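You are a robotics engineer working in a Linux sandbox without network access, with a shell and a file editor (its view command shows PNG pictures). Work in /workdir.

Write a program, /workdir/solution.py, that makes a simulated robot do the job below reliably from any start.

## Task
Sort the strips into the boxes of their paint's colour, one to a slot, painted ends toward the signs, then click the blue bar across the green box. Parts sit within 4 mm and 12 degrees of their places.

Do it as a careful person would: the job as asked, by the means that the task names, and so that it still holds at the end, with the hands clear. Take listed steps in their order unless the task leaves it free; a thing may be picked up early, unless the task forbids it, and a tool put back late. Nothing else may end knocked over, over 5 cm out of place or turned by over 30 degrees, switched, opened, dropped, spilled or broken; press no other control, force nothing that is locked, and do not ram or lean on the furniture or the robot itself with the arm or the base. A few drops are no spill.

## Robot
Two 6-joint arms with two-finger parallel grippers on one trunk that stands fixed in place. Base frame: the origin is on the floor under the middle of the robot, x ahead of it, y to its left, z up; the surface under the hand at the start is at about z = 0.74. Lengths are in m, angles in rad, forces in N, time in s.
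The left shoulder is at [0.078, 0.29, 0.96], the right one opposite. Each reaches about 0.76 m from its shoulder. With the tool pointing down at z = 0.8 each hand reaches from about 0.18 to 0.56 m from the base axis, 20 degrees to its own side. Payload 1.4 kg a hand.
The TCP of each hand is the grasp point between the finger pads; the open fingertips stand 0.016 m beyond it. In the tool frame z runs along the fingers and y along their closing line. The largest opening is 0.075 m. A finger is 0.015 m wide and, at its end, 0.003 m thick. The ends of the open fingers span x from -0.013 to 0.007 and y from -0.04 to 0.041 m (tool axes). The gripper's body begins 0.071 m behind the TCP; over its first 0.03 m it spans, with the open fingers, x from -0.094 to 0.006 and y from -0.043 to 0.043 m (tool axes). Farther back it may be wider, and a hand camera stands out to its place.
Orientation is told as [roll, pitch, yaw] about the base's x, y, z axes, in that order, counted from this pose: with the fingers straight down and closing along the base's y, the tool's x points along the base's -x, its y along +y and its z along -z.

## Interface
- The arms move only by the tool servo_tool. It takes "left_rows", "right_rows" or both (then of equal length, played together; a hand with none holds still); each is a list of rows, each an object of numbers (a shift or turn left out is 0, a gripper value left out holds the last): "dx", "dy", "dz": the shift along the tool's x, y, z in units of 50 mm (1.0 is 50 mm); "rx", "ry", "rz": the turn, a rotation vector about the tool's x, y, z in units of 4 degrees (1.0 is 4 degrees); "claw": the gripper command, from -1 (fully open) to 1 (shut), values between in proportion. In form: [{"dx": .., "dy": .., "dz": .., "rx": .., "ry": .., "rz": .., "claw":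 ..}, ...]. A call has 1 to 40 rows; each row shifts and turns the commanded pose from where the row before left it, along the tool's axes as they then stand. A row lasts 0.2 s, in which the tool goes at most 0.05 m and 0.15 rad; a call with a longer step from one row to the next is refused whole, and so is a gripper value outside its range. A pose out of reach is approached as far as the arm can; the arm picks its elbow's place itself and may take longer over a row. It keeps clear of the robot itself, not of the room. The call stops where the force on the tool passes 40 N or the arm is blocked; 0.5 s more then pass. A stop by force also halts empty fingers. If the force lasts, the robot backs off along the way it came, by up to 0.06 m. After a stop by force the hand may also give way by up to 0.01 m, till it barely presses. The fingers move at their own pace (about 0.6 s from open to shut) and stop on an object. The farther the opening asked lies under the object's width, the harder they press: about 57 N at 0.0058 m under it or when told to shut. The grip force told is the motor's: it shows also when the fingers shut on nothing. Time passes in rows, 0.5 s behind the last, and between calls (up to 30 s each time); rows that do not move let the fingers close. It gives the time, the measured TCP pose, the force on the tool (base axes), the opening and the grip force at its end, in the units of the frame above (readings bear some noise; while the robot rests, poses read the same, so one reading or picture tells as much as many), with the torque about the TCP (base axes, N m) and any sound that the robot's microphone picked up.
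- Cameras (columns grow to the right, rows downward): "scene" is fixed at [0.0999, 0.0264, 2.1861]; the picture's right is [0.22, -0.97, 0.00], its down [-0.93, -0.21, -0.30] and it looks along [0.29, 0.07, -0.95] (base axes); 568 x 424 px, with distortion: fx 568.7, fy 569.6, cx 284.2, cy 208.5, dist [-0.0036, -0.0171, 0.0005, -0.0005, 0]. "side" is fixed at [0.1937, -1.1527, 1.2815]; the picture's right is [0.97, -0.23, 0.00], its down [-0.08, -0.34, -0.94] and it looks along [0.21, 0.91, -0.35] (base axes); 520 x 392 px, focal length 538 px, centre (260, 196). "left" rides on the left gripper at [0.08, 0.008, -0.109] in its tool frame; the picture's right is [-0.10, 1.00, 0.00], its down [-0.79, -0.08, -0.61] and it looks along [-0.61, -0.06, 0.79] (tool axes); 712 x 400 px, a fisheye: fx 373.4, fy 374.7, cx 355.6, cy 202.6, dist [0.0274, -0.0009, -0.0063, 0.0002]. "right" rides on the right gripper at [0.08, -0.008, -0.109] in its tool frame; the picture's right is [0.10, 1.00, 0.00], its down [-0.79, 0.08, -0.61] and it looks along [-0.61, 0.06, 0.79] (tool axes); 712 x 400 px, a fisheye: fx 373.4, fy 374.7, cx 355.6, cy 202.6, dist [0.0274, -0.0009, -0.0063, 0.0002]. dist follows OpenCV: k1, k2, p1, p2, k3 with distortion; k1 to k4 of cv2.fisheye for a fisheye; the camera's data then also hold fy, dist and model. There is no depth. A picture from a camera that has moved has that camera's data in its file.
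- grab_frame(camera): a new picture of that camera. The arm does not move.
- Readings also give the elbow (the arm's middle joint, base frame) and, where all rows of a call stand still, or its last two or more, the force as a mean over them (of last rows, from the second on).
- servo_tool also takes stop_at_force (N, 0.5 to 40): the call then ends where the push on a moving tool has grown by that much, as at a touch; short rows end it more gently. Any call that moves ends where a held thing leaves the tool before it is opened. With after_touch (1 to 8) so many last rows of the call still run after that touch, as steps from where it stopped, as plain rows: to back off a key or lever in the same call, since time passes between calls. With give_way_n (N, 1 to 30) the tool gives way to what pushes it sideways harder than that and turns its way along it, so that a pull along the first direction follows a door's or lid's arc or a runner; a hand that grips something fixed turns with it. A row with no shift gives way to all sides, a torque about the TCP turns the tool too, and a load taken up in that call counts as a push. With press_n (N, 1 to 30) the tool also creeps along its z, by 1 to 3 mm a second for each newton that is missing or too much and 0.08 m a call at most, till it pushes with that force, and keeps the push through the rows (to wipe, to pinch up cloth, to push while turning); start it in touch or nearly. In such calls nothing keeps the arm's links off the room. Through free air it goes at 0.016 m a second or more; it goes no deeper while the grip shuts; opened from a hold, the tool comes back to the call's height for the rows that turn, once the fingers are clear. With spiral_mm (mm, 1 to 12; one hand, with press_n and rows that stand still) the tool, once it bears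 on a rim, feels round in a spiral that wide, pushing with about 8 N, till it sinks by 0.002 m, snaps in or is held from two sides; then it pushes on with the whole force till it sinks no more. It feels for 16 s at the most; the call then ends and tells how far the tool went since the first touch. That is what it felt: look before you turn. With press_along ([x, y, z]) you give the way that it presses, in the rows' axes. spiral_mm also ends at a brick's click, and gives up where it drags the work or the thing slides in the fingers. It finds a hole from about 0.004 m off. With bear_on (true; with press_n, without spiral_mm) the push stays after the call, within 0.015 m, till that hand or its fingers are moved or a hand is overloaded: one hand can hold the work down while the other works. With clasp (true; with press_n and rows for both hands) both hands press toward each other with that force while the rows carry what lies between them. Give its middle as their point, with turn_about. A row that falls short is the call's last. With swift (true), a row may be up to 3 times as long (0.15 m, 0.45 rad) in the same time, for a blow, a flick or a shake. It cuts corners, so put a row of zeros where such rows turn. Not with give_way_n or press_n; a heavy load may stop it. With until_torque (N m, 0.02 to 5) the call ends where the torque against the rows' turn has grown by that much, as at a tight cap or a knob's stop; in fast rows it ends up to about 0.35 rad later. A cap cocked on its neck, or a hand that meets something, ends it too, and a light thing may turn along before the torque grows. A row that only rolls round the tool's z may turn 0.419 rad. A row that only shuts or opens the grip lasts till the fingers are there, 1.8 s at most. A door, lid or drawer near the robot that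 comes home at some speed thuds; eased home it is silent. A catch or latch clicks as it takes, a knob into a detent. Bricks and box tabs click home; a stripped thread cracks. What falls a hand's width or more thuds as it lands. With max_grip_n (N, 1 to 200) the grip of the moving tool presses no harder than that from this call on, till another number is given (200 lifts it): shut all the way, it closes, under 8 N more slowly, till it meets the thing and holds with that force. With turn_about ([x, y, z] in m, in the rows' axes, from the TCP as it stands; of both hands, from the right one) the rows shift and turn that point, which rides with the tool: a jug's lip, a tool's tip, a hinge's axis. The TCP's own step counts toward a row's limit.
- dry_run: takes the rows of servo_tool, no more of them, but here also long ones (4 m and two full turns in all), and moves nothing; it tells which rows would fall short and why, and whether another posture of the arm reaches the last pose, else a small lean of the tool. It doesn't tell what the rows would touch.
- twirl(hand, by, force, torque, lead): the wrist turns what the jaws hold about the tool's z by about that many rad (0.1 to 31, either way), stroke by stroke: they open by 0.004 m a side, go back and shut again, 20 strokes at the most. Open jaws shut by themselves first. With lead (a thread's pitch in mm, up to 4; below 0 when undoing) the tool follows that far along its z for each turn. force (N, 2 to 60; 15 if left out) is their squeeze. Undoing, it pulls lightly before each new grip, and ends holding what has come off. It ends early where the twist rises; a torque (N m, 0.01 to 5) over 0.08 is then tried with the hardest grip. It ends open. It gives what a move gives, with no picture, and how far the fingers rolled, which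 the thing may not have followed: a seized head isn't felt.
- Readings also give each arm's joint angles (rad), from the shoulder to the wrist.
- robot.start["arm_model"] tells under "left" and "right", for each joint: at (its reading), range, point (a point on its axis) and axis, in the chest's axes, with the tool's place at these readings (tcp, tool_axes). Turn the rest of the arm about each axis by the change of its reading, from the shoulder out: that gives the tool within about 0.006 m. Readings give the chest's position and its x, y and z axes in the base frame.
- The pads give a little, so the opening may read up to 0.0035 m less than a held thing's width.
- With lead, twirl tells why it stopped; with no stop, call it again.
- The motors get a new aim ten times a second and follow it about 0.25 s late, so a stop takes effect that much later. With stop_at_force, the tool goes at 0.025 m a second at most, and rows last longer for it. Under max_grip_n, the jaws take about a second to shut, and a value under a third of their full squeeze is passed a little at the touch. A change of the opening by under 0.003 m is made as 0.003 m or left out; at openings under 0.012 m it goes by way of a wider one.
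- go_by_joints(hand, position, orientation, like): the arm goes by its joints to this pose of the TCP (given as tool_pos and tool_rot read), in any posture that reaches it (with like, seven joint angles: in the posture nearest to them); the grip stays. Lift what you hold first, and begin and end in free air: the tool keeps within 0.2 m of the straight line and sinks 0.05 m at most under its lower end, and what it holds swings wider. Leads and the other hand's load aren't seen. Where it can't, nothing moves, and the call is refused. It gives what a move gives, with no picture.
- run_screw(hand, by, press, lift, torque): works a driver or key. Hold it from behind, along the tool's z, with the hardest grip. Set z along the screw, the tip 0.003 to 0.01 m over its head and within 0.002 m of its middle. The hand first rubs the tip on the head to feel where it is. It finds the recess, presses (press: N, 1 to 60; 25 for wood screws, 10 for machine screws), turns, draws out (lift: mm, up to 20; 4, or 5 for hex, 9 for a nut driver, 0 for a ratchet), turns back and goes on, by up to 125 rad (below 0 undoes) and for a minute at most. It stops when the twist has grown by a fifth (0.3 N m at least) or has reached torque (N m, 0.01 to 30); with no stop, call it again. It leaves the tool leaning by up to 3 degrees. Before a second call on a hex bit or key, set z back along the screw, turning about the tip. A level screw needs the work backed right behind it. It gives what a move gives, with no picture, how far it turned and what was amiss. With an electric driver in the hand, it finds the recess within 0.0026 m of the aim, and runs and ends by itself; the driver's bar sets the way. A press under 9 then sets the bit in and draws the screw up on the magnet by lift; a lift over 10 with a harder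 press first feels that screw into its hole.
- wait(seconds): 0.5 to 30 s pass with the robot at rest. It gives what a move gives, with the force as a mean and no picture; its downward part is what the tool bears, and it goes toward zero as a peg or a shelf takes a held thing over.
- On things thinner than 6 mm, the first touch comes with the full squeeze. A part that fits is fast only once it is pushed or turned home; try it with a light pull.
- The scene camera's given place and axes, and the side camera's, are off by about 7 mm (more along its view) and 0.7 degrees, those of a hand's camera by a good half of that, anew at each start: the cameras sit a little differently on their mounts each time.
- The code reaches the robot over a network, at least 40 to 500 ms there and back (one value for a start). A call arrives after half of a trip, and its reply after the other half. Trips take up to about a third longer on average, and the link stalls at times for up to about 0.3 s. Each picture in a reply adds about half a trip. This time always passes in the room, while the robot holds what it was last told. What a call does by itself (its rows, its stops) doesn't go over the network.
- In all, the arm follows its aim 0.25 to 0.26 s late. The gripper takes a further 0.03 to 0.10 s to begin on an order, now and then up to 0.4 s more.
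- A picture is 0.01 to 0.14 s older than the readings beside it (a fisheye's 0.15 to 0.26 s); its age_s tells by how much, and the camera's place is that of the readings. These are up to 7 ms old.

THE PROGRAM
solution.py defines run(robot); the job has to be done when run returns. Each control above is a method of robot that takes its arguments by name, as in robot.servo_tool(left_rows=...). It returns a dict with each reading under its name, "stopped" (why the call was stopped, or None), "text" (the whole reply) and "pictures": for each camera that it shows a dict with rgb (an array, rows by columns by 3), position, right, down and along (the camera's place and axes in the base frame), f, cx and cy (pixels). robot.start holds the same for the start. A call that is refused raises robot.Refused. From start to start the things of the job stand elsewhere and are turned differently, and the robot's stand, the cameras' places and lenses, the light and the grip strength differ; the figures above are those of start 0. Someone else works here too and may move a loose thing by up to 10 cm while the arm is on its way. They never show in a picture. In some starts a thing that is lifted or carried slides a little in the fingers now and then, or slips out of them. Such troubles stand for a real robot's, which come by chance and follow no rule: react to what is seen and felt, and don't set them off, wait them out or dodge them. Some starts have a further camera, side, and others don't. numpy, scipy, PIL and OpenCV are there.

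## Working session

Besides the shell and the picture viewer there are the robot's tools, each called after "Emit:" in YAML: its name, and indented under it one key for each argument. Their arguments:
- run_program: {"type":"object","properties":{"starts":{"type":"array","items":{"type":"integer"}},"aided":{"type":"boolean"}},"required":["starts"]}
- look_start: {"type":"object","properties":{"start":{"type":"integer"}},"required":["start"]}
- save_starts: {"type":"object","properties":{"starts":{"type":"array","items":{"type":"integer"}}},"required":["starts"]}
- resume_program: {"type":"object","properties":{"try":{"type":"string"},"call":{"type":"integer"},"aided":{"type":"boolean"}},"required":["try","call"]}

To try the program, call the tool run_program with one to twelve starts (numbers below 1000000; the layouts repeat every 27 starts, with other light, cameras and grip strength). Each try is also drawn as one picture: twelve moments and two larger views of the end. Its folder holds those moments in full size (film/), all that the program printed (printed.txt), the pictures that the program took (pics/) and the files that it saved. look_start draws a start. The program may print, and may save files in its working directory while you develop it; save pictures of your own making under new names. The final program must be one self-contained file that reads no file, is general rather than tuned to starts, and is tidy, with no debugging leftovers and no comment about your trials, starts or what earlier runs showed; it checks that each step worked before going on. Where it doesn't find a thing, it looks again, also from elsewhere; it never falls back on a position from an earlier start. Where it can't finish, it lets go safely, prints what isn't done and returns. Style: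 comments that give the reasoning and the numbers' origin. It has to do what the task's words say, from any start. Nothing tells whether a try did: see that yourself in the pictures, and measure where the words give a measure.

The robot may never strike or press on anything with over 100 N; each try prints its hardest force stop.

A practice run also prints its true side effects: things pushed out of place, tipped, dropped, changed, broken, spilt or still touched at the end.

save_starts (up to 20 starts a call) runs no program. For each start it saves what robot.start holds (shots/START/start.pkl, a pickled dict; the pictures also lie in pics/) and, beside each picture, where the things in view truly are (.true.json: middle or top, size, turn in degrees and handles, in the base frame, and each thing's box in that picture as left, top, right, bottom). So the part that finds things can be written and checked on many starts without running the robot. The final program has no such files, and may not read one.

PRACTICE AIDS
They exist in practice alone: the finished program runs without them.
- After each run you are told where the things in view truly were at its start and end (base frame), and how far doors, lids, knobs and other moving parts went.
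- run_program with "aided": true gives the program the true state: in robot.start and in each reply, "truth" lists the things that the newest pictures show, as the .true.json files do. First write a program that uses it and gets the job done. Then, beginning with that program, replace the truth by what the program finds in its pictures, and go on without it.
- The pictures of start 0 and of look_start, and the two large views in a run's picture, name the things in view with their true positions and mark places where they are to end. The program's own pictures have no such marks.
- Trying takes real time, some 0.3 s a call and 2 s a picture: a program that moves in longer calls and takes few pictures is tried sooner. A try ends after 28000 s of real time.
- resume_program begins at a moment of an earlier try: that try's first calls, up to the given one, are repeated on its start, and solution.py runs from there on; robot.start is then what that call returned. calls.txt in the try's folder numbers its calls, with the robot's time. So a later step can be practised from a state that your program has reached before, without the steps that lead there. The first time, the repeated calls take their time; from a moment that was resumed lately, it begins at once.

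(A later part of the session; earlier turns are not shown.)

```bash
cd /workdir && cat src/a_geo.py src/d_arm.py
```

```text
"""Sort the strips into the boxes of their colour, then click the blue bar across the green box.

1. Find the boxes and both racks, and read each strip's colour and which way it faces.
2. Move the strips one by one.  One that faces the wrong way, or whose slot the other arm reaches
   better, is stood on the table and taken anew.
3. Bring the bar within reach, lay it into the green box's notches and press it until it snaps.

The arms' readings are off by millimetres and degrees, and a slot leaves 2 mm of play.  So every
fine move is steered by the hand's own camera: the edges of a known shape (fingers, rack, boxes,
strip, bar) are fitted to the picture, which gives that thing's pose relative to the fingers.  The
share of its edges that are found there tells whether the fit is right.

Poses are 4 x 4 matrices in metres.  Shapes are given in millimetres, as measured in hand-camera
pictures.  In a thing's frame z is up, and x runs along the bar or the strips (toward the signs).
"""
from contextlib import suppress
from copy import copy
from itertools import product

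import cv2
import numpy as np
from scipy.ndimage import gaussian_filter1d
from scipy.optimize import least_squares
from scipy.spatial.transform import Rotation

MM = 0.001
DEG = np.pi / 180
TABLE = 0.74  # from the robot's description


class Trouble(Exception):
    """A step did not work out."""


# ---------------------------------------------------------------------------------- geometry

def pose(rotation=np.eye(3), position=(0, 0, 0)):
    result = np.eye(4)
    result[:3, :3], result[:3, 3] = rotation, position
    return result


def shift(x=0.0, y=0.0, z=0.0):
    return pose(position=(x, y, z))


def turn(roll=0.0, pitch=0.0, yaw=0.0):
    return pose(Rotation.from_euler("xyz", [roll, pitch, yaw]).as_matrix())


NO_TURN, HALF_TURN = turn(), turn(yaw=np.pi)
BASE = pose()


def raised(frame, height):
    return shift(z=height) @ frame


def inverse(frame):
    return pose(frame[:3, :3].T, -frame[:3, :3].T @ frame[:3, 3])


def carry(frame, points):
    """Points given in a frame, told in the frame that it is given in."""
    return np.asarray(points) @ frame[:3, :3].T + frame[:3, 3]


def from_step(step):
    """A pose from six numbers: a shift and a rotation vector."""
    return pose(Rotation.from_rotvec(step[3:]).as_matrix(), step[:3])


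def to_step(frame):
    return np.r_[frame[:3, 3], Rotation.from_matrix(frame[:3, :3]).as_rotvec()]


def levelled(frame, height):
    """A level pose at this height, with the frame's place and heading on the floor plan."""
    return shift(*frame[:2, 3], height) @ turn(yaw=np.arctan2(frame[1, 0], frame[0, 0]))


def between(start, end, length, angle):
    """Poses on the straight way from start (left out) to end, in steps of at most this size."""
    step = to_step(inverse(start) @ end)
    count = int(max(np.linalg.norm(step[:3]) / length, np.linalg.norm(step[3:]) / angle)) + 1
    return [start @ from_step(step * (i + 1) / count) for i in range(count)]


# ---------------------------------------------------------------------------------- kinematics

DOWN = pose(np.diag([-1.0, 1.0, -1.0]))  # the tool with its fingers straight down
# Link lengths and joint ranges are those of robot.start["arm_model"].  The joints are counted here
# as: swing, shoulder, elbow (0 is straight), wrist pitch, wrist side and wrist roll.
SHOULDER = np.array([0.06, 0.30, 0.96])  # on the left arm's upright axis
SHOULDER_OUT, UPPER_ARM, FOREARM, WRIST = 0.020, 0.264, 0.2523, 0.0737
WRIST_TO_TCP = np.array([0.0434, 0.0, 0.1665])
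# The ranges are cut by 0.04 rad, and the elbow stays bent by 0.2 rad, which costs 3 mm of reach.
LOWEST = np.array([-2.5, -1.49, 0.20, -1.25, -1.49, -2.02])
HIGHEST = np.array([2.5, 2.02, 2.77, 1.73, 1.49, 2.02])


def joints_for(tool, side, least_bend=0.0):
    """The joint angles for a tool pose, or a stack of poses, and the reach to spare.

    side is 1 for the left arm and -1 for the right one.
    """
    rows = np.moveaxis(tool[..., :3, :], -2, 0)
    wrist = [row @ [*-WRIST_TO_TCP, 1] - at for row, at in zip(rows, SHOULDER * [1, side, 1])]
    swing = np.arctan2(wrist[1], wrist[0])
    # The parts of the tool's three axes that point outward, across and up.
    x, y, upward = (np.moveaxis(row, -1, 0) for row in rows)
    outward, across = x * np.cos(swing) + y * np.sin(swing), y * np.cos(swing) - x * np.sin(swing)
    pitch = np.arctan2(-outward[2], -upward[2])
    # Upper arm and forearm make a triangle in the upright plane.
    out = np.hypot(wrist[0], wrist[1]) + WRIST * np.sin(pitch) - SHOULDER_OUT
    up = wrist[2] + WRIST * np.cos(pitch)
    span = np.hypot(out, up)
    elbow = np.arccos(np.clip((span ** 2 - UPPER_ARM ** 2 - FOREARM ** 2)
                              / (2 * UPPER_ARM * FOREARM), -1, np.cos(least_bend)))
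    shoulder = np.arctan2(out, up) - np.arctan2(FOREARM * np.sin(elbow),
                                                UPPER_ARM + FOREARM * np.cos(elbow))
    behind = upward[2] * outward - outward[2] * upward
    angles = [swing, shoulder, elbow, np.pi + pitch - shoulder - elbow,
              np.arcsin(np.clip(across[2], -1, 1)), np.arctan2(behind[1], behind[0])]
    return np.stack(angles, -1), UPPER_ARM + FOREARM - span


def tool_for(angles, side):
    """The tool's pose at these joint angles."""
    swing, shoulder, elbow, wrist, lean, roll = angles
    pitch = shoulder + elbow + wrist - np.pi
    links = np.array([UPPER_ARM, FOREARM, -WRIST])
    slopes = [shoulder, shoulder + elbow, pitch]
    return (shift(*SHOULDER * [1, side, 1]) @ turn(yaw=swing)
            @ shift(SHOULDER_OUT + links @ np.sin(slopes), 0, links @ np.cos(slopes))
            @ turn(lean, pitch) @ turn(yaw=roll) @ DOWN @ shift(*WRIST_TO_TCP))


def tilted(tilt):
    """The tool with its fingers leaning ahead by this angle."""
    return turn(pitch=-tilt) @ DOWN


# ---------------------------------------------------------------------------------- the arms

# In rad, to either side: how far a link trails its motor's reading (the gears' play), and how far
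# the aim has to lead before the link follows (that play and the friction's dead band).  Measured
# by moving each joint to and fro, and comparing aim, reading and the hand camera's picture.
PLAY = np.array([2.4, 1.4, 0.9, 1.1, 1.3, 0.7]) / 1000
LEAD = PLAY + np.array([1.2, 4.5, 4.0, 8.0, 8.5, 8.5]) / 1000
STIFFNESS = np.array([400, 400, 280, 14, 14, 14])  # N m per rad, from readings under load
ROW_UNITS = np.repeat([0.05, 4 * DEG], 3)  # of servo_tool, which takes 40 rows of 0.2 s at most
STRETCHED = 0.75  # the elbow's bend 35 mm short of full stretch
WIDE_OPEN = 75 * MM
CLEAR = TABLE + 78 * MM  # 12 mm above the signs
ELBOW_ROOM = 110 * MM  # the camera meets the upper arm at 75 mm from the shoulder's upright axis


class Arm:
    """One arm and its camera.  Poses given to it and by it are true ones, not readings."""

    def __init__(self, robot, name):
        self.robot, self.name = robot, name
        self.side = 1 if name == "left" else -1
        self.offsets = np.zeros(6)  # true joint angles less the read ones
        self.droop = np.zeros(6)  # how far the joints rest short of their aim, friction apart
        self.lead = np.zeros(6)  # how far the aim now leads for the friction's sake
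        self.angles = np.zeros(6)  # the read ones, with the play taken out
        self.snaps = 0  # how many it has heard
        self.read(robot.start)
        self.aim = self.reading
        self.mount = inverse(self.reading) @ View(robot.start["pictures"][name]).camera
        self.held = None  # the pose of what it holds, in the tool's frame
        self.farthest = np.inf  # the x beyond which that might meet the instruction board

    def listen(self, reply):
        self.snaps += "snap" in str(reply.get("heard"))
        return reply

    def read(self, reply):
        self.reading = (shift(*reply[self.name + "_tool_pos"])
                        @ turn(*reply[self.name + "_tool_rot"]) @ DOWN)
        motors = joints_for(self.reading, self.side)[0]
        self.angles = np.clip(self.angles, motors - PLAY, motors + PLAY)
        self.opening = reply[self.name + "_opening"]
        self.force = np.array(reply[self.name + "_force"])

    @property
    def tool(self):
        return tool_for(self.angles + self.offsets, self.side)

    def angles_for(self, tool):
        """The readings that give this pose.  One out of reach gets the arm at full stretch."""
        return joints_for(tool, self.side, LOWEST[2] + self.offsets[2] + 0.01)[0] - self.offsets

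    def from_shoulder(self, frame):
        """The place of a pose, or a stack of them, on the floor plan, counted from the shoulder."""
        return frame[..., :2, 3] - SHOULDER[:2] * [1, self.side]

    def facing(self, frame):
        """A level pose at this one's place, with its x pointing away from the shoulder."""
        x, y = self.from_shoulder(frame)
        return shift(*frame[:3, 3]) @ turn(yaw=np.arctan2(y, x))

    def ease(self, tool):
        """How far the pose lies within the joints' ranges, in rad.

        1 mm counts as 0.01 rad: of reach beyond a reserve of 8 mm, or of the camera's room.
        """
        angles, spare = joints_for(tool, self.side)
        angles = angles - self.offsets
        camera_out = np.linalg.norm(self.from_shoulder(tool @ self.mount), axis=-1)
        spare = np.minimum(spare - 8 * MM, camera_out - ELBOW_ROOM + 20 * MM)
        return np.minimum(10 * spare, np.minimum(angles - LOWEST, HIGHEST - angles).min(-1))

    def lowest(self, tool):
        """The height of the lowest point of the hand and of what it holds.  The bar's bulk stands
        for a strip's as well."""
        centres, radii = hand_balls(tool)
        low = (centres[:, 2] - radii).min()
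        if self.held is None:
            return low
        return min(low, carry(tool @ self.held, BAR_ENDS)[:, 2].min() - BAR_MIDDLE * MM)

    def miss(self, goal, points, frame=BASE):
        """How far points of the tool lie from where they would at goal, along the frame's axes."""
        return (carry(self.tool, points) - carry(goal, points)) @ frame[:3, :3]

    # ------------------------------------------------------------------------------ seeing

    def look(self):
        picture = self.listen(self.robot.grab_frame(camera=self.name))["pictures"][self.name]
        view = View(picture, self.tool @ self.mount)
        view.blind = finger_shadow(view, self.tool, self.opening)
        return view

    def find_mount(self, view):
        """The camera sits 4 mm and 0.4 degrees askew on the hand: the open fingers in its picture
        tell how.  Mends the view too, and says whether they were found."""
        view.blind[:] = False
        fingers, share = fit(view, finger_shape(self.opening), self.tool, spread(4, 0.4))
        if share < 0.7:
            return False
        self.mount = inverse(fingers) @ view.camera
        view.camera = self.tool @ self.mount
        view.blind = finger_shadow(view, self.tool, self.opening)
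        return True

    # ------------------------------------------------------------------------------ moving

    def play(self, aims, opening=None):
        """Send a run of joint aims, and check that the robot went through with them."""
        rows = []
        for angles in aims:
            # Kept within the ranges, so that the robot's aim stays the one reckoned here.
            aim = tool_for(np.clip(angles, LOWEST, HIGHEST), self.side)
            for goal in between(self.aim, aim, 0.048, 0.14):  # just under a row's limits
                step = to_step(inverse(self.aim) @ goal) / ROW_UNITS
                rows.append(dict(zip(("dx", "dy", "dz", "rx", "ry", "rz"), step.tolist())))
                self.aim = goal
        if opening is not None:
            rows[0]["claw"] = float(1 - 2 * opening / WIDE_OPEN)
        for first in range(0, len(rows), 40):
            reply = self.robot.servo_tool(**{self.name + "_rows": rows[first:first + 40]})
            self.read(self.listen(reply))
            short = "out of reach" in reply["text"]
            if short:  # a stop moves the robot's aim to the reading, and this does the same
                self.robot.go_by_joints(hand=self.name, position=reply[self.name + "_tool_pos"],
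                                        orientation=reply[self.name + "_tool_rot"],
                                        like=reply[self.name + "_joint angles"])
            stopped = short or reply["stopped"]
            if stopped:
                self.aim, self.lead, self.droop = self.reading, np.zeros(6), np.zeros(6)
            # Shut on a strip the fingers read 1 mm, on nothing 0.
            if self.held is not None and self.opening < 0.5 * MM:
                self.held = None
                raise Trouble(f"the {self.name} hand has lost what it held")
            if stopped:
                raise Trouble(f"the {self.name} arm was stopped")

    def follow(self, path, opening=None, rest=2, free=True, bearing=0):
        """Go through these poses, one a row, and rest for so many rows.

        The aim leads by the friction.  What a hand in free air still lacks then is droop; a third
        of it is learnt each time, since stick and slip blur any single reading.
        """
        aims, angles = [], self.angles
        for tool in path:
            wanted = np.clip(self.angles_for(tool), LOWEST, HIGHEST)
            self.lead = np.clip(self.lead + 4 * (wanted - angles), -LEAD, LEAD)
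            angles = wanted
            aims.append(angles + self.lead + self.droop + bearing)
        self.play(aims + aims[-1:] * rest, opening)
        if free and rest:
            self.droop = np.clip(self.droop + 0.35 * (angles - self.angles), -0.03, 0.03)

    def move(self, *tools, speed=0.2, before=(), **options):
        """Go through the poses before, then straight to each tool pose at this speed in m/s."""
        path = [self.tool, *before]
        for goal in tools:
            # The arm follows 0.25 s late: a row's pause lets it reach each corner.
            path += between(path[-1], goal, speed / 5, min(0.12, 0.8 * speed)) + [goal]
        self.follow(path[1:-1], **options)

    def cleared(self, tool):
        """The pose moved clear of the upper arm, the instruction board and the signs."""
        out = self.from_shoulder(tool @ self.mount)
        out *= max(0, ELBOW_ROOM / np.linalg.norm(out) - 1)
        if self.held is not None:
            out[0] -= max(0, carry(tool @ self.held, BAR_ENDS)[:, 0].max() - self.farthest)
        return shift(*out, max(0, CLEAR - self.lowest(tool))) @ tool

    def travel(self, goal, **options):
        """A long way.  It is made joint by joint, so that the wrist turns the way round that its
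        range allows.  That tilts and swings the hand, so each pose on the way is cleared."""
        start, end = self.cleared(self.tool), self.cleared(goal)
        first, last = self.angles_for(start), self.angles_for(end)
        count = int(max(*abs(last - first) / 0.1, np.linalg.norm((end - start)[:3, 3]) / 0.035)) + 1
        way = [self.cleared(tool_for(angles + self.offsets, self.side))
               for angles in np.linspace(first, last, count + 1)]
        self.move(goal, before=between(self.tool, start, 0.03, 0.1) + way + way[-1:], **options)

    def approach(self, goal):
        """A short, straight way.  Near full stretch the joints turn far for it, and one move would
        end 8 mm aside; in steps of 4 mm the droop is learnt before the end."""
        if self.angles_for(goal)[2] < STRETCHED:
            for tool in between(self.tool, goal, 4 * MM, 0.1)[:-1]:
                self.move(tool, rest=1)
        self.move(goal, speed=0.05)

    def settle(self, goal, points, within, frame=BASE, tries=6):
        """Move until the points are this near their goals.  Stick and slip take a few tries."""
        for _ in range(tries):
            if (abs(self.miss(goal, points, frame)) <= within).all():
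                break
            self.move(goal, speed=0.04, rest=1)

    def lift(self):
        """Draw what it holds gently out of its seat."""
        self.move(raised(self.tool, 15 * MM), speed=0.05, rest=0)

    def rise(self, speed=0.2):
        """Go straight up, clear of the signs."""
        if self.lowest(self.tool) < CLEAR - 5 * MM:
            self.move(raised(self.tool, CLEAR - self.lowest(self.tool)), speed=speed, rest=0)

    def press(self, force, depth=14 * MM, way=(0, 0, -1), step=1.5 * MM):
        """Push the aim on until the hand is borne with this force, or a snap sounds.  Says whether
        one of them came.  The arm yields 1 mm to about 3 N, so a step adds only a few newtons."""
        start, snaps = self.tool, self.snaps
        for gone in np.arange(step, depth, step):
            self.follow([shift(*np.multiply(way, gone)) @ start], rest=1, free=False)
            if self.force[2] > force or self.snaps > snaps:
                return True
        return False

    def bearing(self, force):
        """How far the joints' aims must lead for the fingertip to bear down with this force.
        Aiming lower instead would bend the soft wrist, and tilt the hand."""
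        heights = [carry(tool_for(self.angles + change, self.side), TIP)[2]
                   for change in np.r_[np.zeros((1, 6)), 1e-4 * np.eye(6)]]
        return force * (heights[0] - np.array(heights[1:])) / 1e-4 / STIFFNESS

    def relax(self):
        """Stop pushing: aim at where the arm is."""
        self.lead = np.zeros(6)
        self.play([self.angles + self.droop] * 2)

    def grip(self, opening, rest=2):
        """Hold still while the fingers move, which takes 0.6 s for their whole way."""
        rows = 4 if abs(opening - self.opening) > 20 * MM else rest
        self.play([joints_for(self.aim, self.side)[0]] * rows, opening)
```

```bash
cd /workdir && cat src/e_job.py src/f_strips.py
```

```text
# ---------------------------------------------------------------------------------- the table

RACK_SEEN = 0.88  # a fit that is one slot off finds up to 0.85 of a rack's edges


class Table:
    """What stands where, and the moves that strips and bar have in common."""

    def __init__(self, robot):
        self.robot = robot
        self.arms = [Arm(robot, "left"), Arm(robot, "right")]
        self.working = None
        self.sightings = []  # (arm, joint angles, pose seen from the tool, whether of the boxes)
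        self.boxes = {}  # the boxes' pose as each arm last saw it
        self.rack = {}  # the pose of each arm's rack
        self.fixtures = [(BASE, BODY_BULK)]  # poses and blocks of other things in the way
        self.waiting = {}  # for each arm: y of a rack slot -> (colour, painted end points ahead)
        self.placed = []  # y of the box slots that are filled

    @property
    def holder(self):
        return next((arm for arm in self.arms if arm.held is not None), None)

    def park(self, arm):
        """High at its own side: out of the other arm's way and of the scene camera's."""
        arm.rise()
        arm.travel(shift(0.25, 0.46 * arm.side, 0.98) @ DOWN, opening=WIDE_OPEN, rest=1)

    def use(self, arm):
        """One arm works at a time (or none), the other is parked."""
        if self.working not in (None, arm):
            self.park(self.working)
        self.working = arm

    def back_off(self):
        """After a step that went wrong: straight up, slowly."""
        if self.working is not None:
            with suppress(Trouble):
                self.working.rise(speed=0.06)

    # ------------------------------------------------------------------------------ finding

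    def survey(self):
        for arm in self.arms:
            self.park(arm)
        for arm in self.arms[::-1]:
            self.find_boxes(arm)
            self.find_rack(arm)
        colours = [colour for rack in self.waiting.values() for colour, _ in rack.values()]
        if any(colours.count(colour) > count for colour, (_, count) in BOXES.items()):
            raise Trouble("there are more strips of one colour than slots")

    def overviews(self, arm):
        """Pictures of the table, as many as are asked for: from the scene camera, then from the
        hand held high and turned to either side, ahead and toward the robot."""
        self.use(None)
        view = View(self.robot.grab_frame(camera="scene")["pictures"]["scene"])
        if self.sightings:
            # Its given pose is off by 20 mm on the table; the known boxes mend that to 4 mm.
            boxes = self.boxes[self.sightings[-1][0]]
            seen, share = fit(view, boxes_shape(), boxes, spread([20, 20, 12], [FIXED, FIXED, 0.7]))
            if share > 0.6:
                view.camera = boxes @ inverse(seen) @ view.camera
        yield view
        self.use(arm)
        for x, y, z, yaw, tilt in ((0.38, 0.25, 1.02, 0.2, 0.45), (0.38, 0.15, 1.02, -0.4, 0.45),
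                                   (0.46, 0.3, 1.02, 0, 0.45), (0.3, 0.12, 0.9, -0.5, -0.2)):
            arm.travel(shift(x, y * arm.side, z) @ turn(yaw=yaw * arm.side) @ tilted(tilt))
            yield arm.look()

    def look_from(self, arm, frame, back, aside, height, yaw=0.0):
        """Look at a thing from this place in its frame, or the nearest one in easy reach."""
        self.use(arm)
        for nearer, tilt in product(np.arange(0, 0.4, 0.01), (20, 25, 30, 35)):
            tool = (frame @ shift(0, aside, height) @ turn(yaw=yaw) @ shift(-back - nearer)
                    @ tilted(tilt * DEG))
            if arm.ease(tool) > 0.12:
                arm.rise()
                arm.travel(tool, opening=WIDE_OPEN)
                return arm.look()
        raise Trouble("a thing lies out of sight")

    def find_boxes(self, arm):
        """Spot the boxes, which are screwed down facing the robot, and measure them from two
        places.  A right fit finds 0.8 of their edges or more, a wrong one under 0.45."""
        yaws, area = np.arange(-12, 13, 3) * DEG, (0.2, 0.9, -0.5, 0.5)
        for overview in self.overviews(arm):
            boxes, score = spot(overview, BOX_PATCHES, 25, yaws, area)
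            boxes = self.boxes[arm] = raised(boxes, BOX_FOOT * MM)
            if score < 0.15:
                continue
            # The dark fingers show best against the boxes.
            view = self.look_from(arm, boxes, 0.07, 0.02 * arm.side, 0.11, -0.5 * arm.side)
            if not arm.find_mount(view):
                continue
            first, first_share = search(view, boxes_shape(), boxes, 0.8)
            sighting = (arm, arm.angles, inverse(arm.tool) @ first, True)
            view = self.look_from(arm, boxes, 0.06, 0.15 * arm.side, 0.09)
            second, share = search(view, boxes_shape(), first, 0.8)
            if min(first_share, share) > 0.7:
                self.sightings += [sighting, (arm, arm.angles, inverse(arm.tool) @ second, True)]
                return self.calibrate()
        raise Trouble("the boxes are not found")

    def find_rack(self, arm):
        """Find the rack on the arm's side of the boxes and, the first time, read its paint."""
        shape = rack_shape(self.waiting.get(arm, RACK_SLOTS))
        area = (0.2, 0.8, *sorted([self.boxes[arm][1, 3] + 0.1 * arm.side, 0.8 * arm.side]))
        for overview in self.overviews(arm):
            rack, score = spot(overview, RACK_PATCHES, 15, np.arange(-45, 45, 3) * DEG, area)
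            rack = rack @ shift(15 * MM)  # the brown base reaches farther back than ahead
            if score < 0.1:
                continue
            sightings, paint = [], 0
            # From several places, since a finger hides some strips in each picture.
            for aside, height in ((0, 0.14), (-0.022, 0.10), (0.022, 0.10), (0, 0.10)):
                view = self.look_from(arm, rack, 0.05, aside, height)
                rack, share = search(view, shape, rack, 0.92)
                if share > RACK_SEEN:
                    sightings.append((arm, arm.angles, inverse(arm.tool) @ rack, False))
                    paint = paint + paint_seen(view, rack)
            if len(sightings) < 2:
                continue
            if arm not in self.waiting:
                # In every slot one colour and end has to win by far.
                second, first = np.sort(paint.reshape(len(RACK_SLOTS), -1))[:, -2:].T
                if (first < 3 * second + 4).any():
                    continue
                self.waiting[arm] = dict(zip(RACK_SLOTS, map(paint_named, paint)))
            self.sightings += sightings
            return self.calibrate()
        raise Trouble(f"the {arm.name} rack is not found")

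    def find_board(self):
        """The instruction board stands somewhere behind the boxes, and is only to be avoided.  A
        right fit finds 0.8 of its edges or more."""
        arm, doubt = self.arms[0], spread([20, 20, 4], [FIXED, FIXED, 3])
        places = [levelled(self.boxes[arm], TABLE) @ shift(x, y) @ turn(yaw=yaw) for x, y, yaw
                  in product((0.13, 0.18, 0.23), np.arange(-0.2, 0.21, 0.04), (-0.15, 0, 0.15))]
        for view in self.overviews(arm):
            board, share = best_of(fit(view, board_shape(), place, doubt) for place in places)
            if share > 0.75:
                self.fixtures.append((board, BOARD_BULK))
                for arm in self.arms:  # at the height of travel its face lies 45 mm farther
                    arm.farthest = carry(board, BOARD_BULK[0] * [0, 1, 0])[:, 0].min()
                return

    def calibrate(self):
        """Find the joint offsets with which the boxes keep one place and all things lie level.

        Each miss counts by what is to be expected: 0.04 rad for an offset, 20 mm for the boxes'
        first place, 1 to 1.5 mm and 0.25 degrees for a sighting.
        """
        boxes = levelled(next(iter(self.boxes.values())), TABLE + BOX_FOOT * MM)

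        def misses(values):
            fixed = boxes @ shift(*values[12:14]) @ turn(yaw=values[14])
            parts = [values[:12] / 0.04, values[12:] / 0.02]
            for arm, angles, relative, is_boxes in self.sightings:
                offsets = values[:12].reshape(2, 6)[self.arms.index(arm)]
                seen = tool_for(angles + offsets, arm.side) @ relative
                if is_boxes:
                    parts.append(to_step(inverse(fixed) @ seen) / spread(1.5, 0.25))
                else:
                    parts.append([(seen[2, 3] - TABLE) / MM, *seen[:2, 2] / (0.25 * DEG)])
            return np.concatenate(parts)

        result = least_squares(misses, np.zeros(15), loss="soft_l1")
        for arm, offsets in zip(self.arms, result.x[:12].reshape(2, 6)):
            arm.offsets = offsets
        for arm, angles, relative, is_boxes in self.sightings:
            seen = tool_for(angles + arm.offsets, arm.side) @ relative
            (self.boxes if is_boxes else self.rack)[arm] = seen

    def see_boxes(self, arm, view):
        """Measure the boxes anew: the arm's error changes by millimetres with its posture."""
        for doubt in (spread(4, 0.8), spread(8, 1.5)):
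            boxes, share = fit(view, boxes_shape(self.placed), self.boxes[arm], doubt)
            if share > 0.6:
                self.boxes[arm] = boxes
                return boxes
        raise Trouble("the boxes are not seen")

    def see_rack(self, arm, view):
        """As see_boxes.  A rack may have been moved, so a jump needs a surer fit."""
        shape, last = rack_shape(self.waiting[arm]), self.rack[arm]
        rack, share = best_in_row(view, shape, fit(view, shape, last, spread(4, 0.8)))
        if share < (RACK_SEEN if np.linalg.norm((rack - last)[:3, 3]) > 8 * MM else 0.6):
            raise Trouble("a rack is not where it was")
        self.rack[arm] = rack
        return rack

    # ------------------------------------------------------------------------------ handling

    def obstacles(self, arm, margin=0.0):
        """The poses and blocks of all that is in the way."""
        things = [(self.boxes[arm], BOX_BULK), *self.fixtures,
                  *((rack, RACK_BULK) for rack in self.rack.values())]
        return [(frame, bulk + [[-margin], [margin]]) for frame, bulk in things]

    def room(self, arm, points):
        """How far each point lies from the nearest obstacle."""
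        return np.min([clearance(frame, bulk, points) for frame, bulk in self.obstacles(arm)], 0)

    def hand_room(self, arm, tool, opening=35 * MM):
        """The hand's clearance; only the fingers may come near the table."""
        centres, radii = hand_balls(tool, opening)
        over_table = (centres[..., 2] - radii - TABLE)[..., -len(PALM_BALLS):]
        return np.minimum((self.room(arm, centres) - radii).min(-1), over_table.min(-1))

    def reach_for(self, arm, thing, grip, see, opening, hover):
        """Bring the open fingers round a thing, after lining them up just above it.

        see(view, guess) finds the thing's pose.  Returns that pose and the last view.
        """
        self.use(arm)
        arm.rise()
        arm.travel(raised(withdrawn(thing, grip, hover), 20 * MM), opening=opening, rest=0)
        points, along = [TIP, TIP - [0.04, 0, 0]], thing @ turn(roll=np.arcsin(grip[2, 1]))
        # The slack is along the thing, across it and in depth.  Across, the fingers have 4 mm.
        for height, slack in ((hover, np.array([8, 2.5, 8]) * MM), (0, np.array([3, 1.3, 2]) * MM)):
            for _ in range(4):
                goal = withdrawn(thing, grip, height)
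                if arm.ease(goal) < -0.045:  # the reserve of reach is used up
                    raise Trouble("a thing lies out of reach")
                arm.approach(goal)
                arm.settle(goal, points, slack, along, tries=3)
                view = arm.look()
                thing = see(view, thing)
                miss = abs(arm.miss(withdrawn(thing, grip, height), points, along))
                if (miss < slack).all():
                    break
            if miss[:, 1].max() > 4 * MM:
                raise Trouble("the fingers do not line up")
        return thing, view

    def free_place(self, grips, height):
        """The best pose for a thing on the bare table before the boxes, where each of these arms
        can have its grip on it.

        The least of its margins counts: the arms' ease, the thing's room beyond 25 mm and the
        hands' room beyond 8 mm.  1 mm of room is worth 0.012 and 0.02 rad.
        """
        boxes, best = self.boxes[self.holder], (None, 0)
        edge = boxes[0, 3] - 0.34  # the table's near edge, as the scene camera shows it
        for x, y, yaw in product(np.arange(-0.26, -0.13, 0.02), np.arange(-0.3, 0.31, 0.03),
                                 np.arange(0, 360, 15) * DEG):
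            place = shift(boxes[0, 3] + x, boxes[1, 3] + y, TABLE + height) @ turn(yaw=yaw)
            points = carry(place, BAR_LINE)
            merit = 12 * (min(*self.room(self.holder, points), *points[:, 0] - edge) - 25 * MM)
            for arm, grip in grips:
                if merit > best[1]:
                    tool = place @ grip
                    merit = min(merit, arm.ease(tool), arm.ease(raised(tool, 80 * MM)),
                                20 * (self.hand_room(arm, tool) - 8 * MM))
            if merit > best[1]:
                best = (place, merit)
        if best[0] is None:
            raise Trouble("there is no free place on the table")
        return best[0]

    def put_down(self, taker, grip):
        """Set what is held on the table for taker and its grip, and say where it stands."""
        arm = self.holder
        height = BAR_MIDDLE if arm.opening > BAR_SIDE * MM else STRIP_MIDDLE
        holding, width = inverse(arm.held), arm.opening
        place = self.free_place([(arm, holding), (taker, grip)], height * MM)
        tool = place @ holding
        self.use(arm)
        arm.lift()
        arm.travel(raised(tool, 25 * MM), rest=0)
        arm.move(raised(tool, 4 * MM), speed=0.05, rest=1)
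        if not arm.press(10, 24 * MM):  # so firm that a slanting thing swings flat
            raise Trouble("the table is not felt")
        arm.relax()
        stands, arm.held = arm.tool @ arm.held, None
        # Fingers that are 2 mm away on each side keep a wobbling strip from tipping over.
        arm.grip(width + 5 * MM)
        arm.grip(max(24 * MM, width + 10 * MM))
        arm.move(withdrawn(stands, holding, 25 * MM), speed=0.05, rest=0)
        return levelled(stands, place[2, 3])


# ---------------------------------------------------------------------------------- the strips

LEAST_TILT = 20 * DEG  # from here on the camera sees both combs
MOST_TILT = 39 * DEG  # the camera then hangs 20 mm above the fingertips
STRIP_OPENING = 14 * MM  # in a comb the neighbours stand 21 mm away, and a finger is 7 mm thick


def strip_grip(tilt):
    """The fingertips reach to 1 mm above the strip's lower edge, between its middle and the near
    comb: from there the camera has the near end in view."""
    return hold(32 * MM, 5 * MM, tilt)


def least_tilt(arm, strip):
    """Leaning the fingers ahead lengthens the arm's reach."""
    for tilt in np.arange(LEAST_TILT, MOST_TILT, 2 * DEG):
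        if arm.ease(strip @ strip_grip(tilt)) > 0:
            return tilt
    return np.inf


class Strips:
    def __init__(self, table):
        self.table = table

    def sort(self):
        """In the order of the instruction board.  Strips that face the wrong way come last in each
        rack: they get the inner slots, where the other arm may be the better one."""
        waiting = self.table.waiting
        for colour, arm, ahead in product(BOXES, self.table.arms, (True, False)):
            for slot in [y for y, paint in waiting[arm].items() if paint == (colour, ahead)]:
                self.sort_one(arm, slot)

    def sort_one(self, arm, rack_slot):
        table = self.table
        colour, ahead = table.waiting[arm][rack_slot]
        slot = max((y for y in BOX_SLOTS[colour] if y not in table.placed),
                   key=lambda y: y * arm.side)
        above = shift(0, slot * MM, (RIM + 12) * MM)
        tilts = {other: least_tilt(other, table.boxes[other] @ above) for other in table.arms}
        # Passing a strip over is worth 14 degrees of tilt, unless it has to be put down anyway.
        passing = (14 if ahead else 1) * DEG
        placer = min(tilts, key=lambda other: tilts[other] + passing * (other is not arm))
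        if tilts[placer] > MOST_TILT:
            raise Trouble(f"a {colour} slot is out of reach")
        grip, ready = strip_grip(tilts[placer]), ahead and placer is arm
        self.pick(arm, rack_slot, tilts[placer] if ready else LEAST_TILT)
        reason = "it cannot be gripped as its slot demands"
        for _ in range(8):
            try:
                if not ready:
                    # Standing the strip on the table and taking it anew turns it round, passes it
                    # to the other arm, or mends a grip that has slid.
                    standing = table.put_down(placer, grip) if table.holder else self.find(placer)
                    ready = self.take_up(standing, placer, grip)
                if ready:
                    self.place(placer, slot)
                    table.placed.append(slot)
                    return
            except Trouble as trouble:
                reason, ready = str(trouble), False
                table.back_off()
        raise Trouble(f"a {colour} strip does not get into its slot ({reason})")

    def pick(self, arm, slot, tilt):
        """Take a strip out of the arm's rack."""
        table = self.table
        colour, ahead = table.waiting[arm][slot]
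        in_rack = shift(0, slot * MM, RACK_SEAT * MM)

        def see(view, _):
            return table.see_rack(arm, view) @ in_rack

        for _ in range(4):
            strip = table.rack[arm] @ in_rack
            grip = strip_grip(min(max(tilt, least_tilt(arm, strip)), MOST_TILT))
            try:
                strip, view = table.reach_for(arm, strip, grip, see, STRIP_OPENING, 20 * MM)
                self.take(arm, view, strip, NO_TURN if ahead else HALF_TURN)
                del table.waiting[arm][slot]
                return
            except Trouble:
                arm.held = None
                arm.grip(STRIP_OPENING)
                table.find_rack(arm)
        raise Trouble(f"a {colour} strip cannot be taken from its rack")

    def take(self, arm, view, strip, facing):
        """Shut the fingers on the strip that this view shows between them.  facing turns the
        pose's x, which points away from the hand, toward the paint."""
        if facing is NO_TURN:  # a strip has a few millimetres of play in its rack
            strip = strip @ shift(near_end(view, strip))
        arm.held = inverse(arm.tool) @ strip @ facing
        arm.grip(0)

    def find(self, arm):
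        """Look for a strip that stands on the bare table.  It scores 0.4, clutter under 0.2."""
        table = self.table
        area = (0.15, table.boxes[arm][0, 3] + 0.12, -0.6, 0.7)
        for view in table.overviews(arm):
            view.screens = table.obstacles(arm, 8 * MM)
            strip, score = spot(view, STRIP_PATCHES, 2 * STRIP_MIDDLE, ANY_YAW, area)
            if score > 0.28:
                return raised(strip, STRIP_MIDDLE * MM)
        raise Trouble("it is not found")

    def take_up(self, standing, placer, wanted):
        """Take a strip from the table: with the grip that is wanted, or else in any way, so that
        it can be put in a better place.  Says whether it is held as wanted."""
        table, shape = self.table, strip_shape(ends=True)
        ways = [(placer, standing, wanted)] + [
            (arm, standing @ facing, strip_grip(tilt * DEG))
            for tilt, arm, facing in product((20, 30, 38, 10, 0), table.arms, (NO_TURN, HALF_TURN))]
        for arm, strip, grip in ways:
            if arm.ease(strip @ grip) > 0 and table.hand_room(arm, strip @ grip) > 5 * MM:
                break
        else:
            raise Trouble("it lies out of reach")

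        def see(view, guess):
            """First its line, then its place on that line, then both.  An error in height shifts
            it lengthwise by two or three times as much, hence the several beginnings."""
            line, _ = fit(view, strip_shape(), levelled(guess, standing[2, 3]),
                          spread([FIXED, 7, FIXED], [FIXED, FIXED, 2]))
            rough, facing = lengthwise(view, line)
            return best_of(fit(view, shape, rough @ shift(along * MM) @ facing,
                               spread([4, 1, 1.5], [0.1, 1, 0.5]))
                           for along in (0, -6, 6, -12))[0] @ facing

        strip, _ = table.reach_for(arm, strip, raised(grip, 4 * MM), see, 30 * MM, 18 * MM)
        # Seen from above, a lone strip's height is uncertain.  Fingertips on the table settle it,
        # and its near end then tells where it stands lengthwise.
        if not arm.press(4):
            raise Trouble("the table is not felt")
        view, tip = arm.look(), carry(arm.tool, TIP)
        strip, facing = lengthwise(view, levelled(strip, tip[2] + STRIP_MIDDLE * MM))
        for _ in range(3):
            strip = strip @ shift(z=carry(inverse(strip), tip)[2] + STRIP_MIDDLE * MM)
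            if facing is NO_TURN:
                strip = strip @ shift(near_end(view, strip, 12))
            strip, share = refine(view, shape, strip @ facing, strip @ facing,
                                  spread([1, 2, 0.05], [0.1, 1, 1]))
            strip = strip @ facing
        if share < 0.7:
            raise Trouble("it is not between the fingers")
        self.take(arm, view, strip, facing)
        return grip is wanted and facing is NO_TURN

    def see_held(self, arm, view):
        """Correct the held strip's pose: it twists a little as the pads take it.

        The camera looks along the strip, so it can't tell a slide from a swing between the pads.
        Both move the near end in the picture, though, and 1.3 mm is all that the box forgives.
        """
        strip, share = fit(view, strip_shape(), arm.tool @ arm.held,
                           spread([FIXED, 1, FIXED], [FIXED, FIXED, 0.8]))
        if share < 0.4 or abs(near_end(view, strip)) > 1.3 * MM:
            raise Trouble("it has moved in the fingers")
        arm.held = inverse(arm.tool) @ strip

    def place(self, arm, slot):
        """Put the held strip into a slot.

        The box is only 4 mm longer than the strip.  So the near end, which the camera sees, dips
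        in first, well clear of its wall; then the strip draws back to that wall, which leaves the
        same room for the far end.  Sloping by 3.5 degrees, that end stays 10 mm higher till then.
        """
        table = self.table

        def at(x, height, slope=3.5 * DEG):
            """The tool with the strip x mm ahead, and its near lower corner at this height."""
            corner = shift(-HALF_STRIP * MM, 0, -STRIP_MIDDLE * MM)
            return (table.boxes[arm] @ shift((x - HALF_STRIP) * MM, slot * MM, height * MM)
                    @ turn(pitch=-slope) @ inverse(corner) @ inverse(arm.held))

        def look():
            view = arm.look()
            table.see_boxes(arm, view)
            self.see_held(arm, view)

        def miss(*where):
            """The strip's misses at the near and the far comb."""
            return arm.miss(at(*where), carry(arm.held, COMBS), table.boxes[arm])

        down = BOX_SEAT - STRIP_MIDDLE
        arm.lift()
        arm.travel(at(-25, SIGN + 12), rest=0)
        arm.move(at(-4, RIM + 10), speed=0.07)
        for _ in range(3):
            look()
            arm.move(at(2.3, RIM + 4), speed=0.04)
            arm.settle(at(2.3, RIM + 4), carry(arm.held, COMBS), np.array([1.2, 2, 2]) * MM)
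            arm.move(at(2.3, RIM - 4), at(-1.5, RIM - 6), speed=0.025, free=False)
            for _ in range(6):  # just above the combs, whose mouths catch 2 mm to either side
                look()
                off = miss(-1.5, RIM - 6)
                if (abs(off[:, 1]) < 1 * MM).all() and off[0, 0] < 1.2 * MM:
                    break
                arm.move(at(-1.5, RIM - 6), speed=0.03, free=arm.force[2] < 3)
            arm.move(at(-1.5, down + 6), at(-1, down - 0.5, 0), speed=0.02, free=False)
            table.see_boxes(arm, arm.look())
            if miss(-1, down, 0)[0, 2] < 4.5 * MM:  # in a slot's mouth it would hang 5 to 9 mm high
                return self.release(arm, slot)
            arm.move(raised(arm.tool, 10 * MM), at(0, RIM + 8), speed=0.04)
        raise Trouble("it does not go in")

    def release(self, arm, slot):
        """Let go and check from aside, where a strip that is not down in both combs shows off its
        line.  Such a strip is taken again."""
        arm.relax()
        tool, held, arm.held = arm.tool, arm.held, None
        arm.grip(STRIP_OPENING - 2 * MM)
        arm.move(raised(tool, 25 * MM), speed=0.05, rest=0)
        for aside in (40, -40):
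            arm.move(shift(0, aside * arm.side * MM, 50 * MM) @ tool, speed=0.1)
            view = arm.look()
            with suppress(Trouble):
                seat = self.table.see_boxes(arm, view) @ shift(0, slot * MM, BOX_SEAT * MM)
                if Crossings(view, strip_shape(), seat, 3).share(1.5) > 0.75:
                    return
        arm.move(raised(tool, 30 * MM), tool, speed=0.04, free=False)
        arm.held = held
        arm.grip(0)
        raise Trouble("it is not seated")
```

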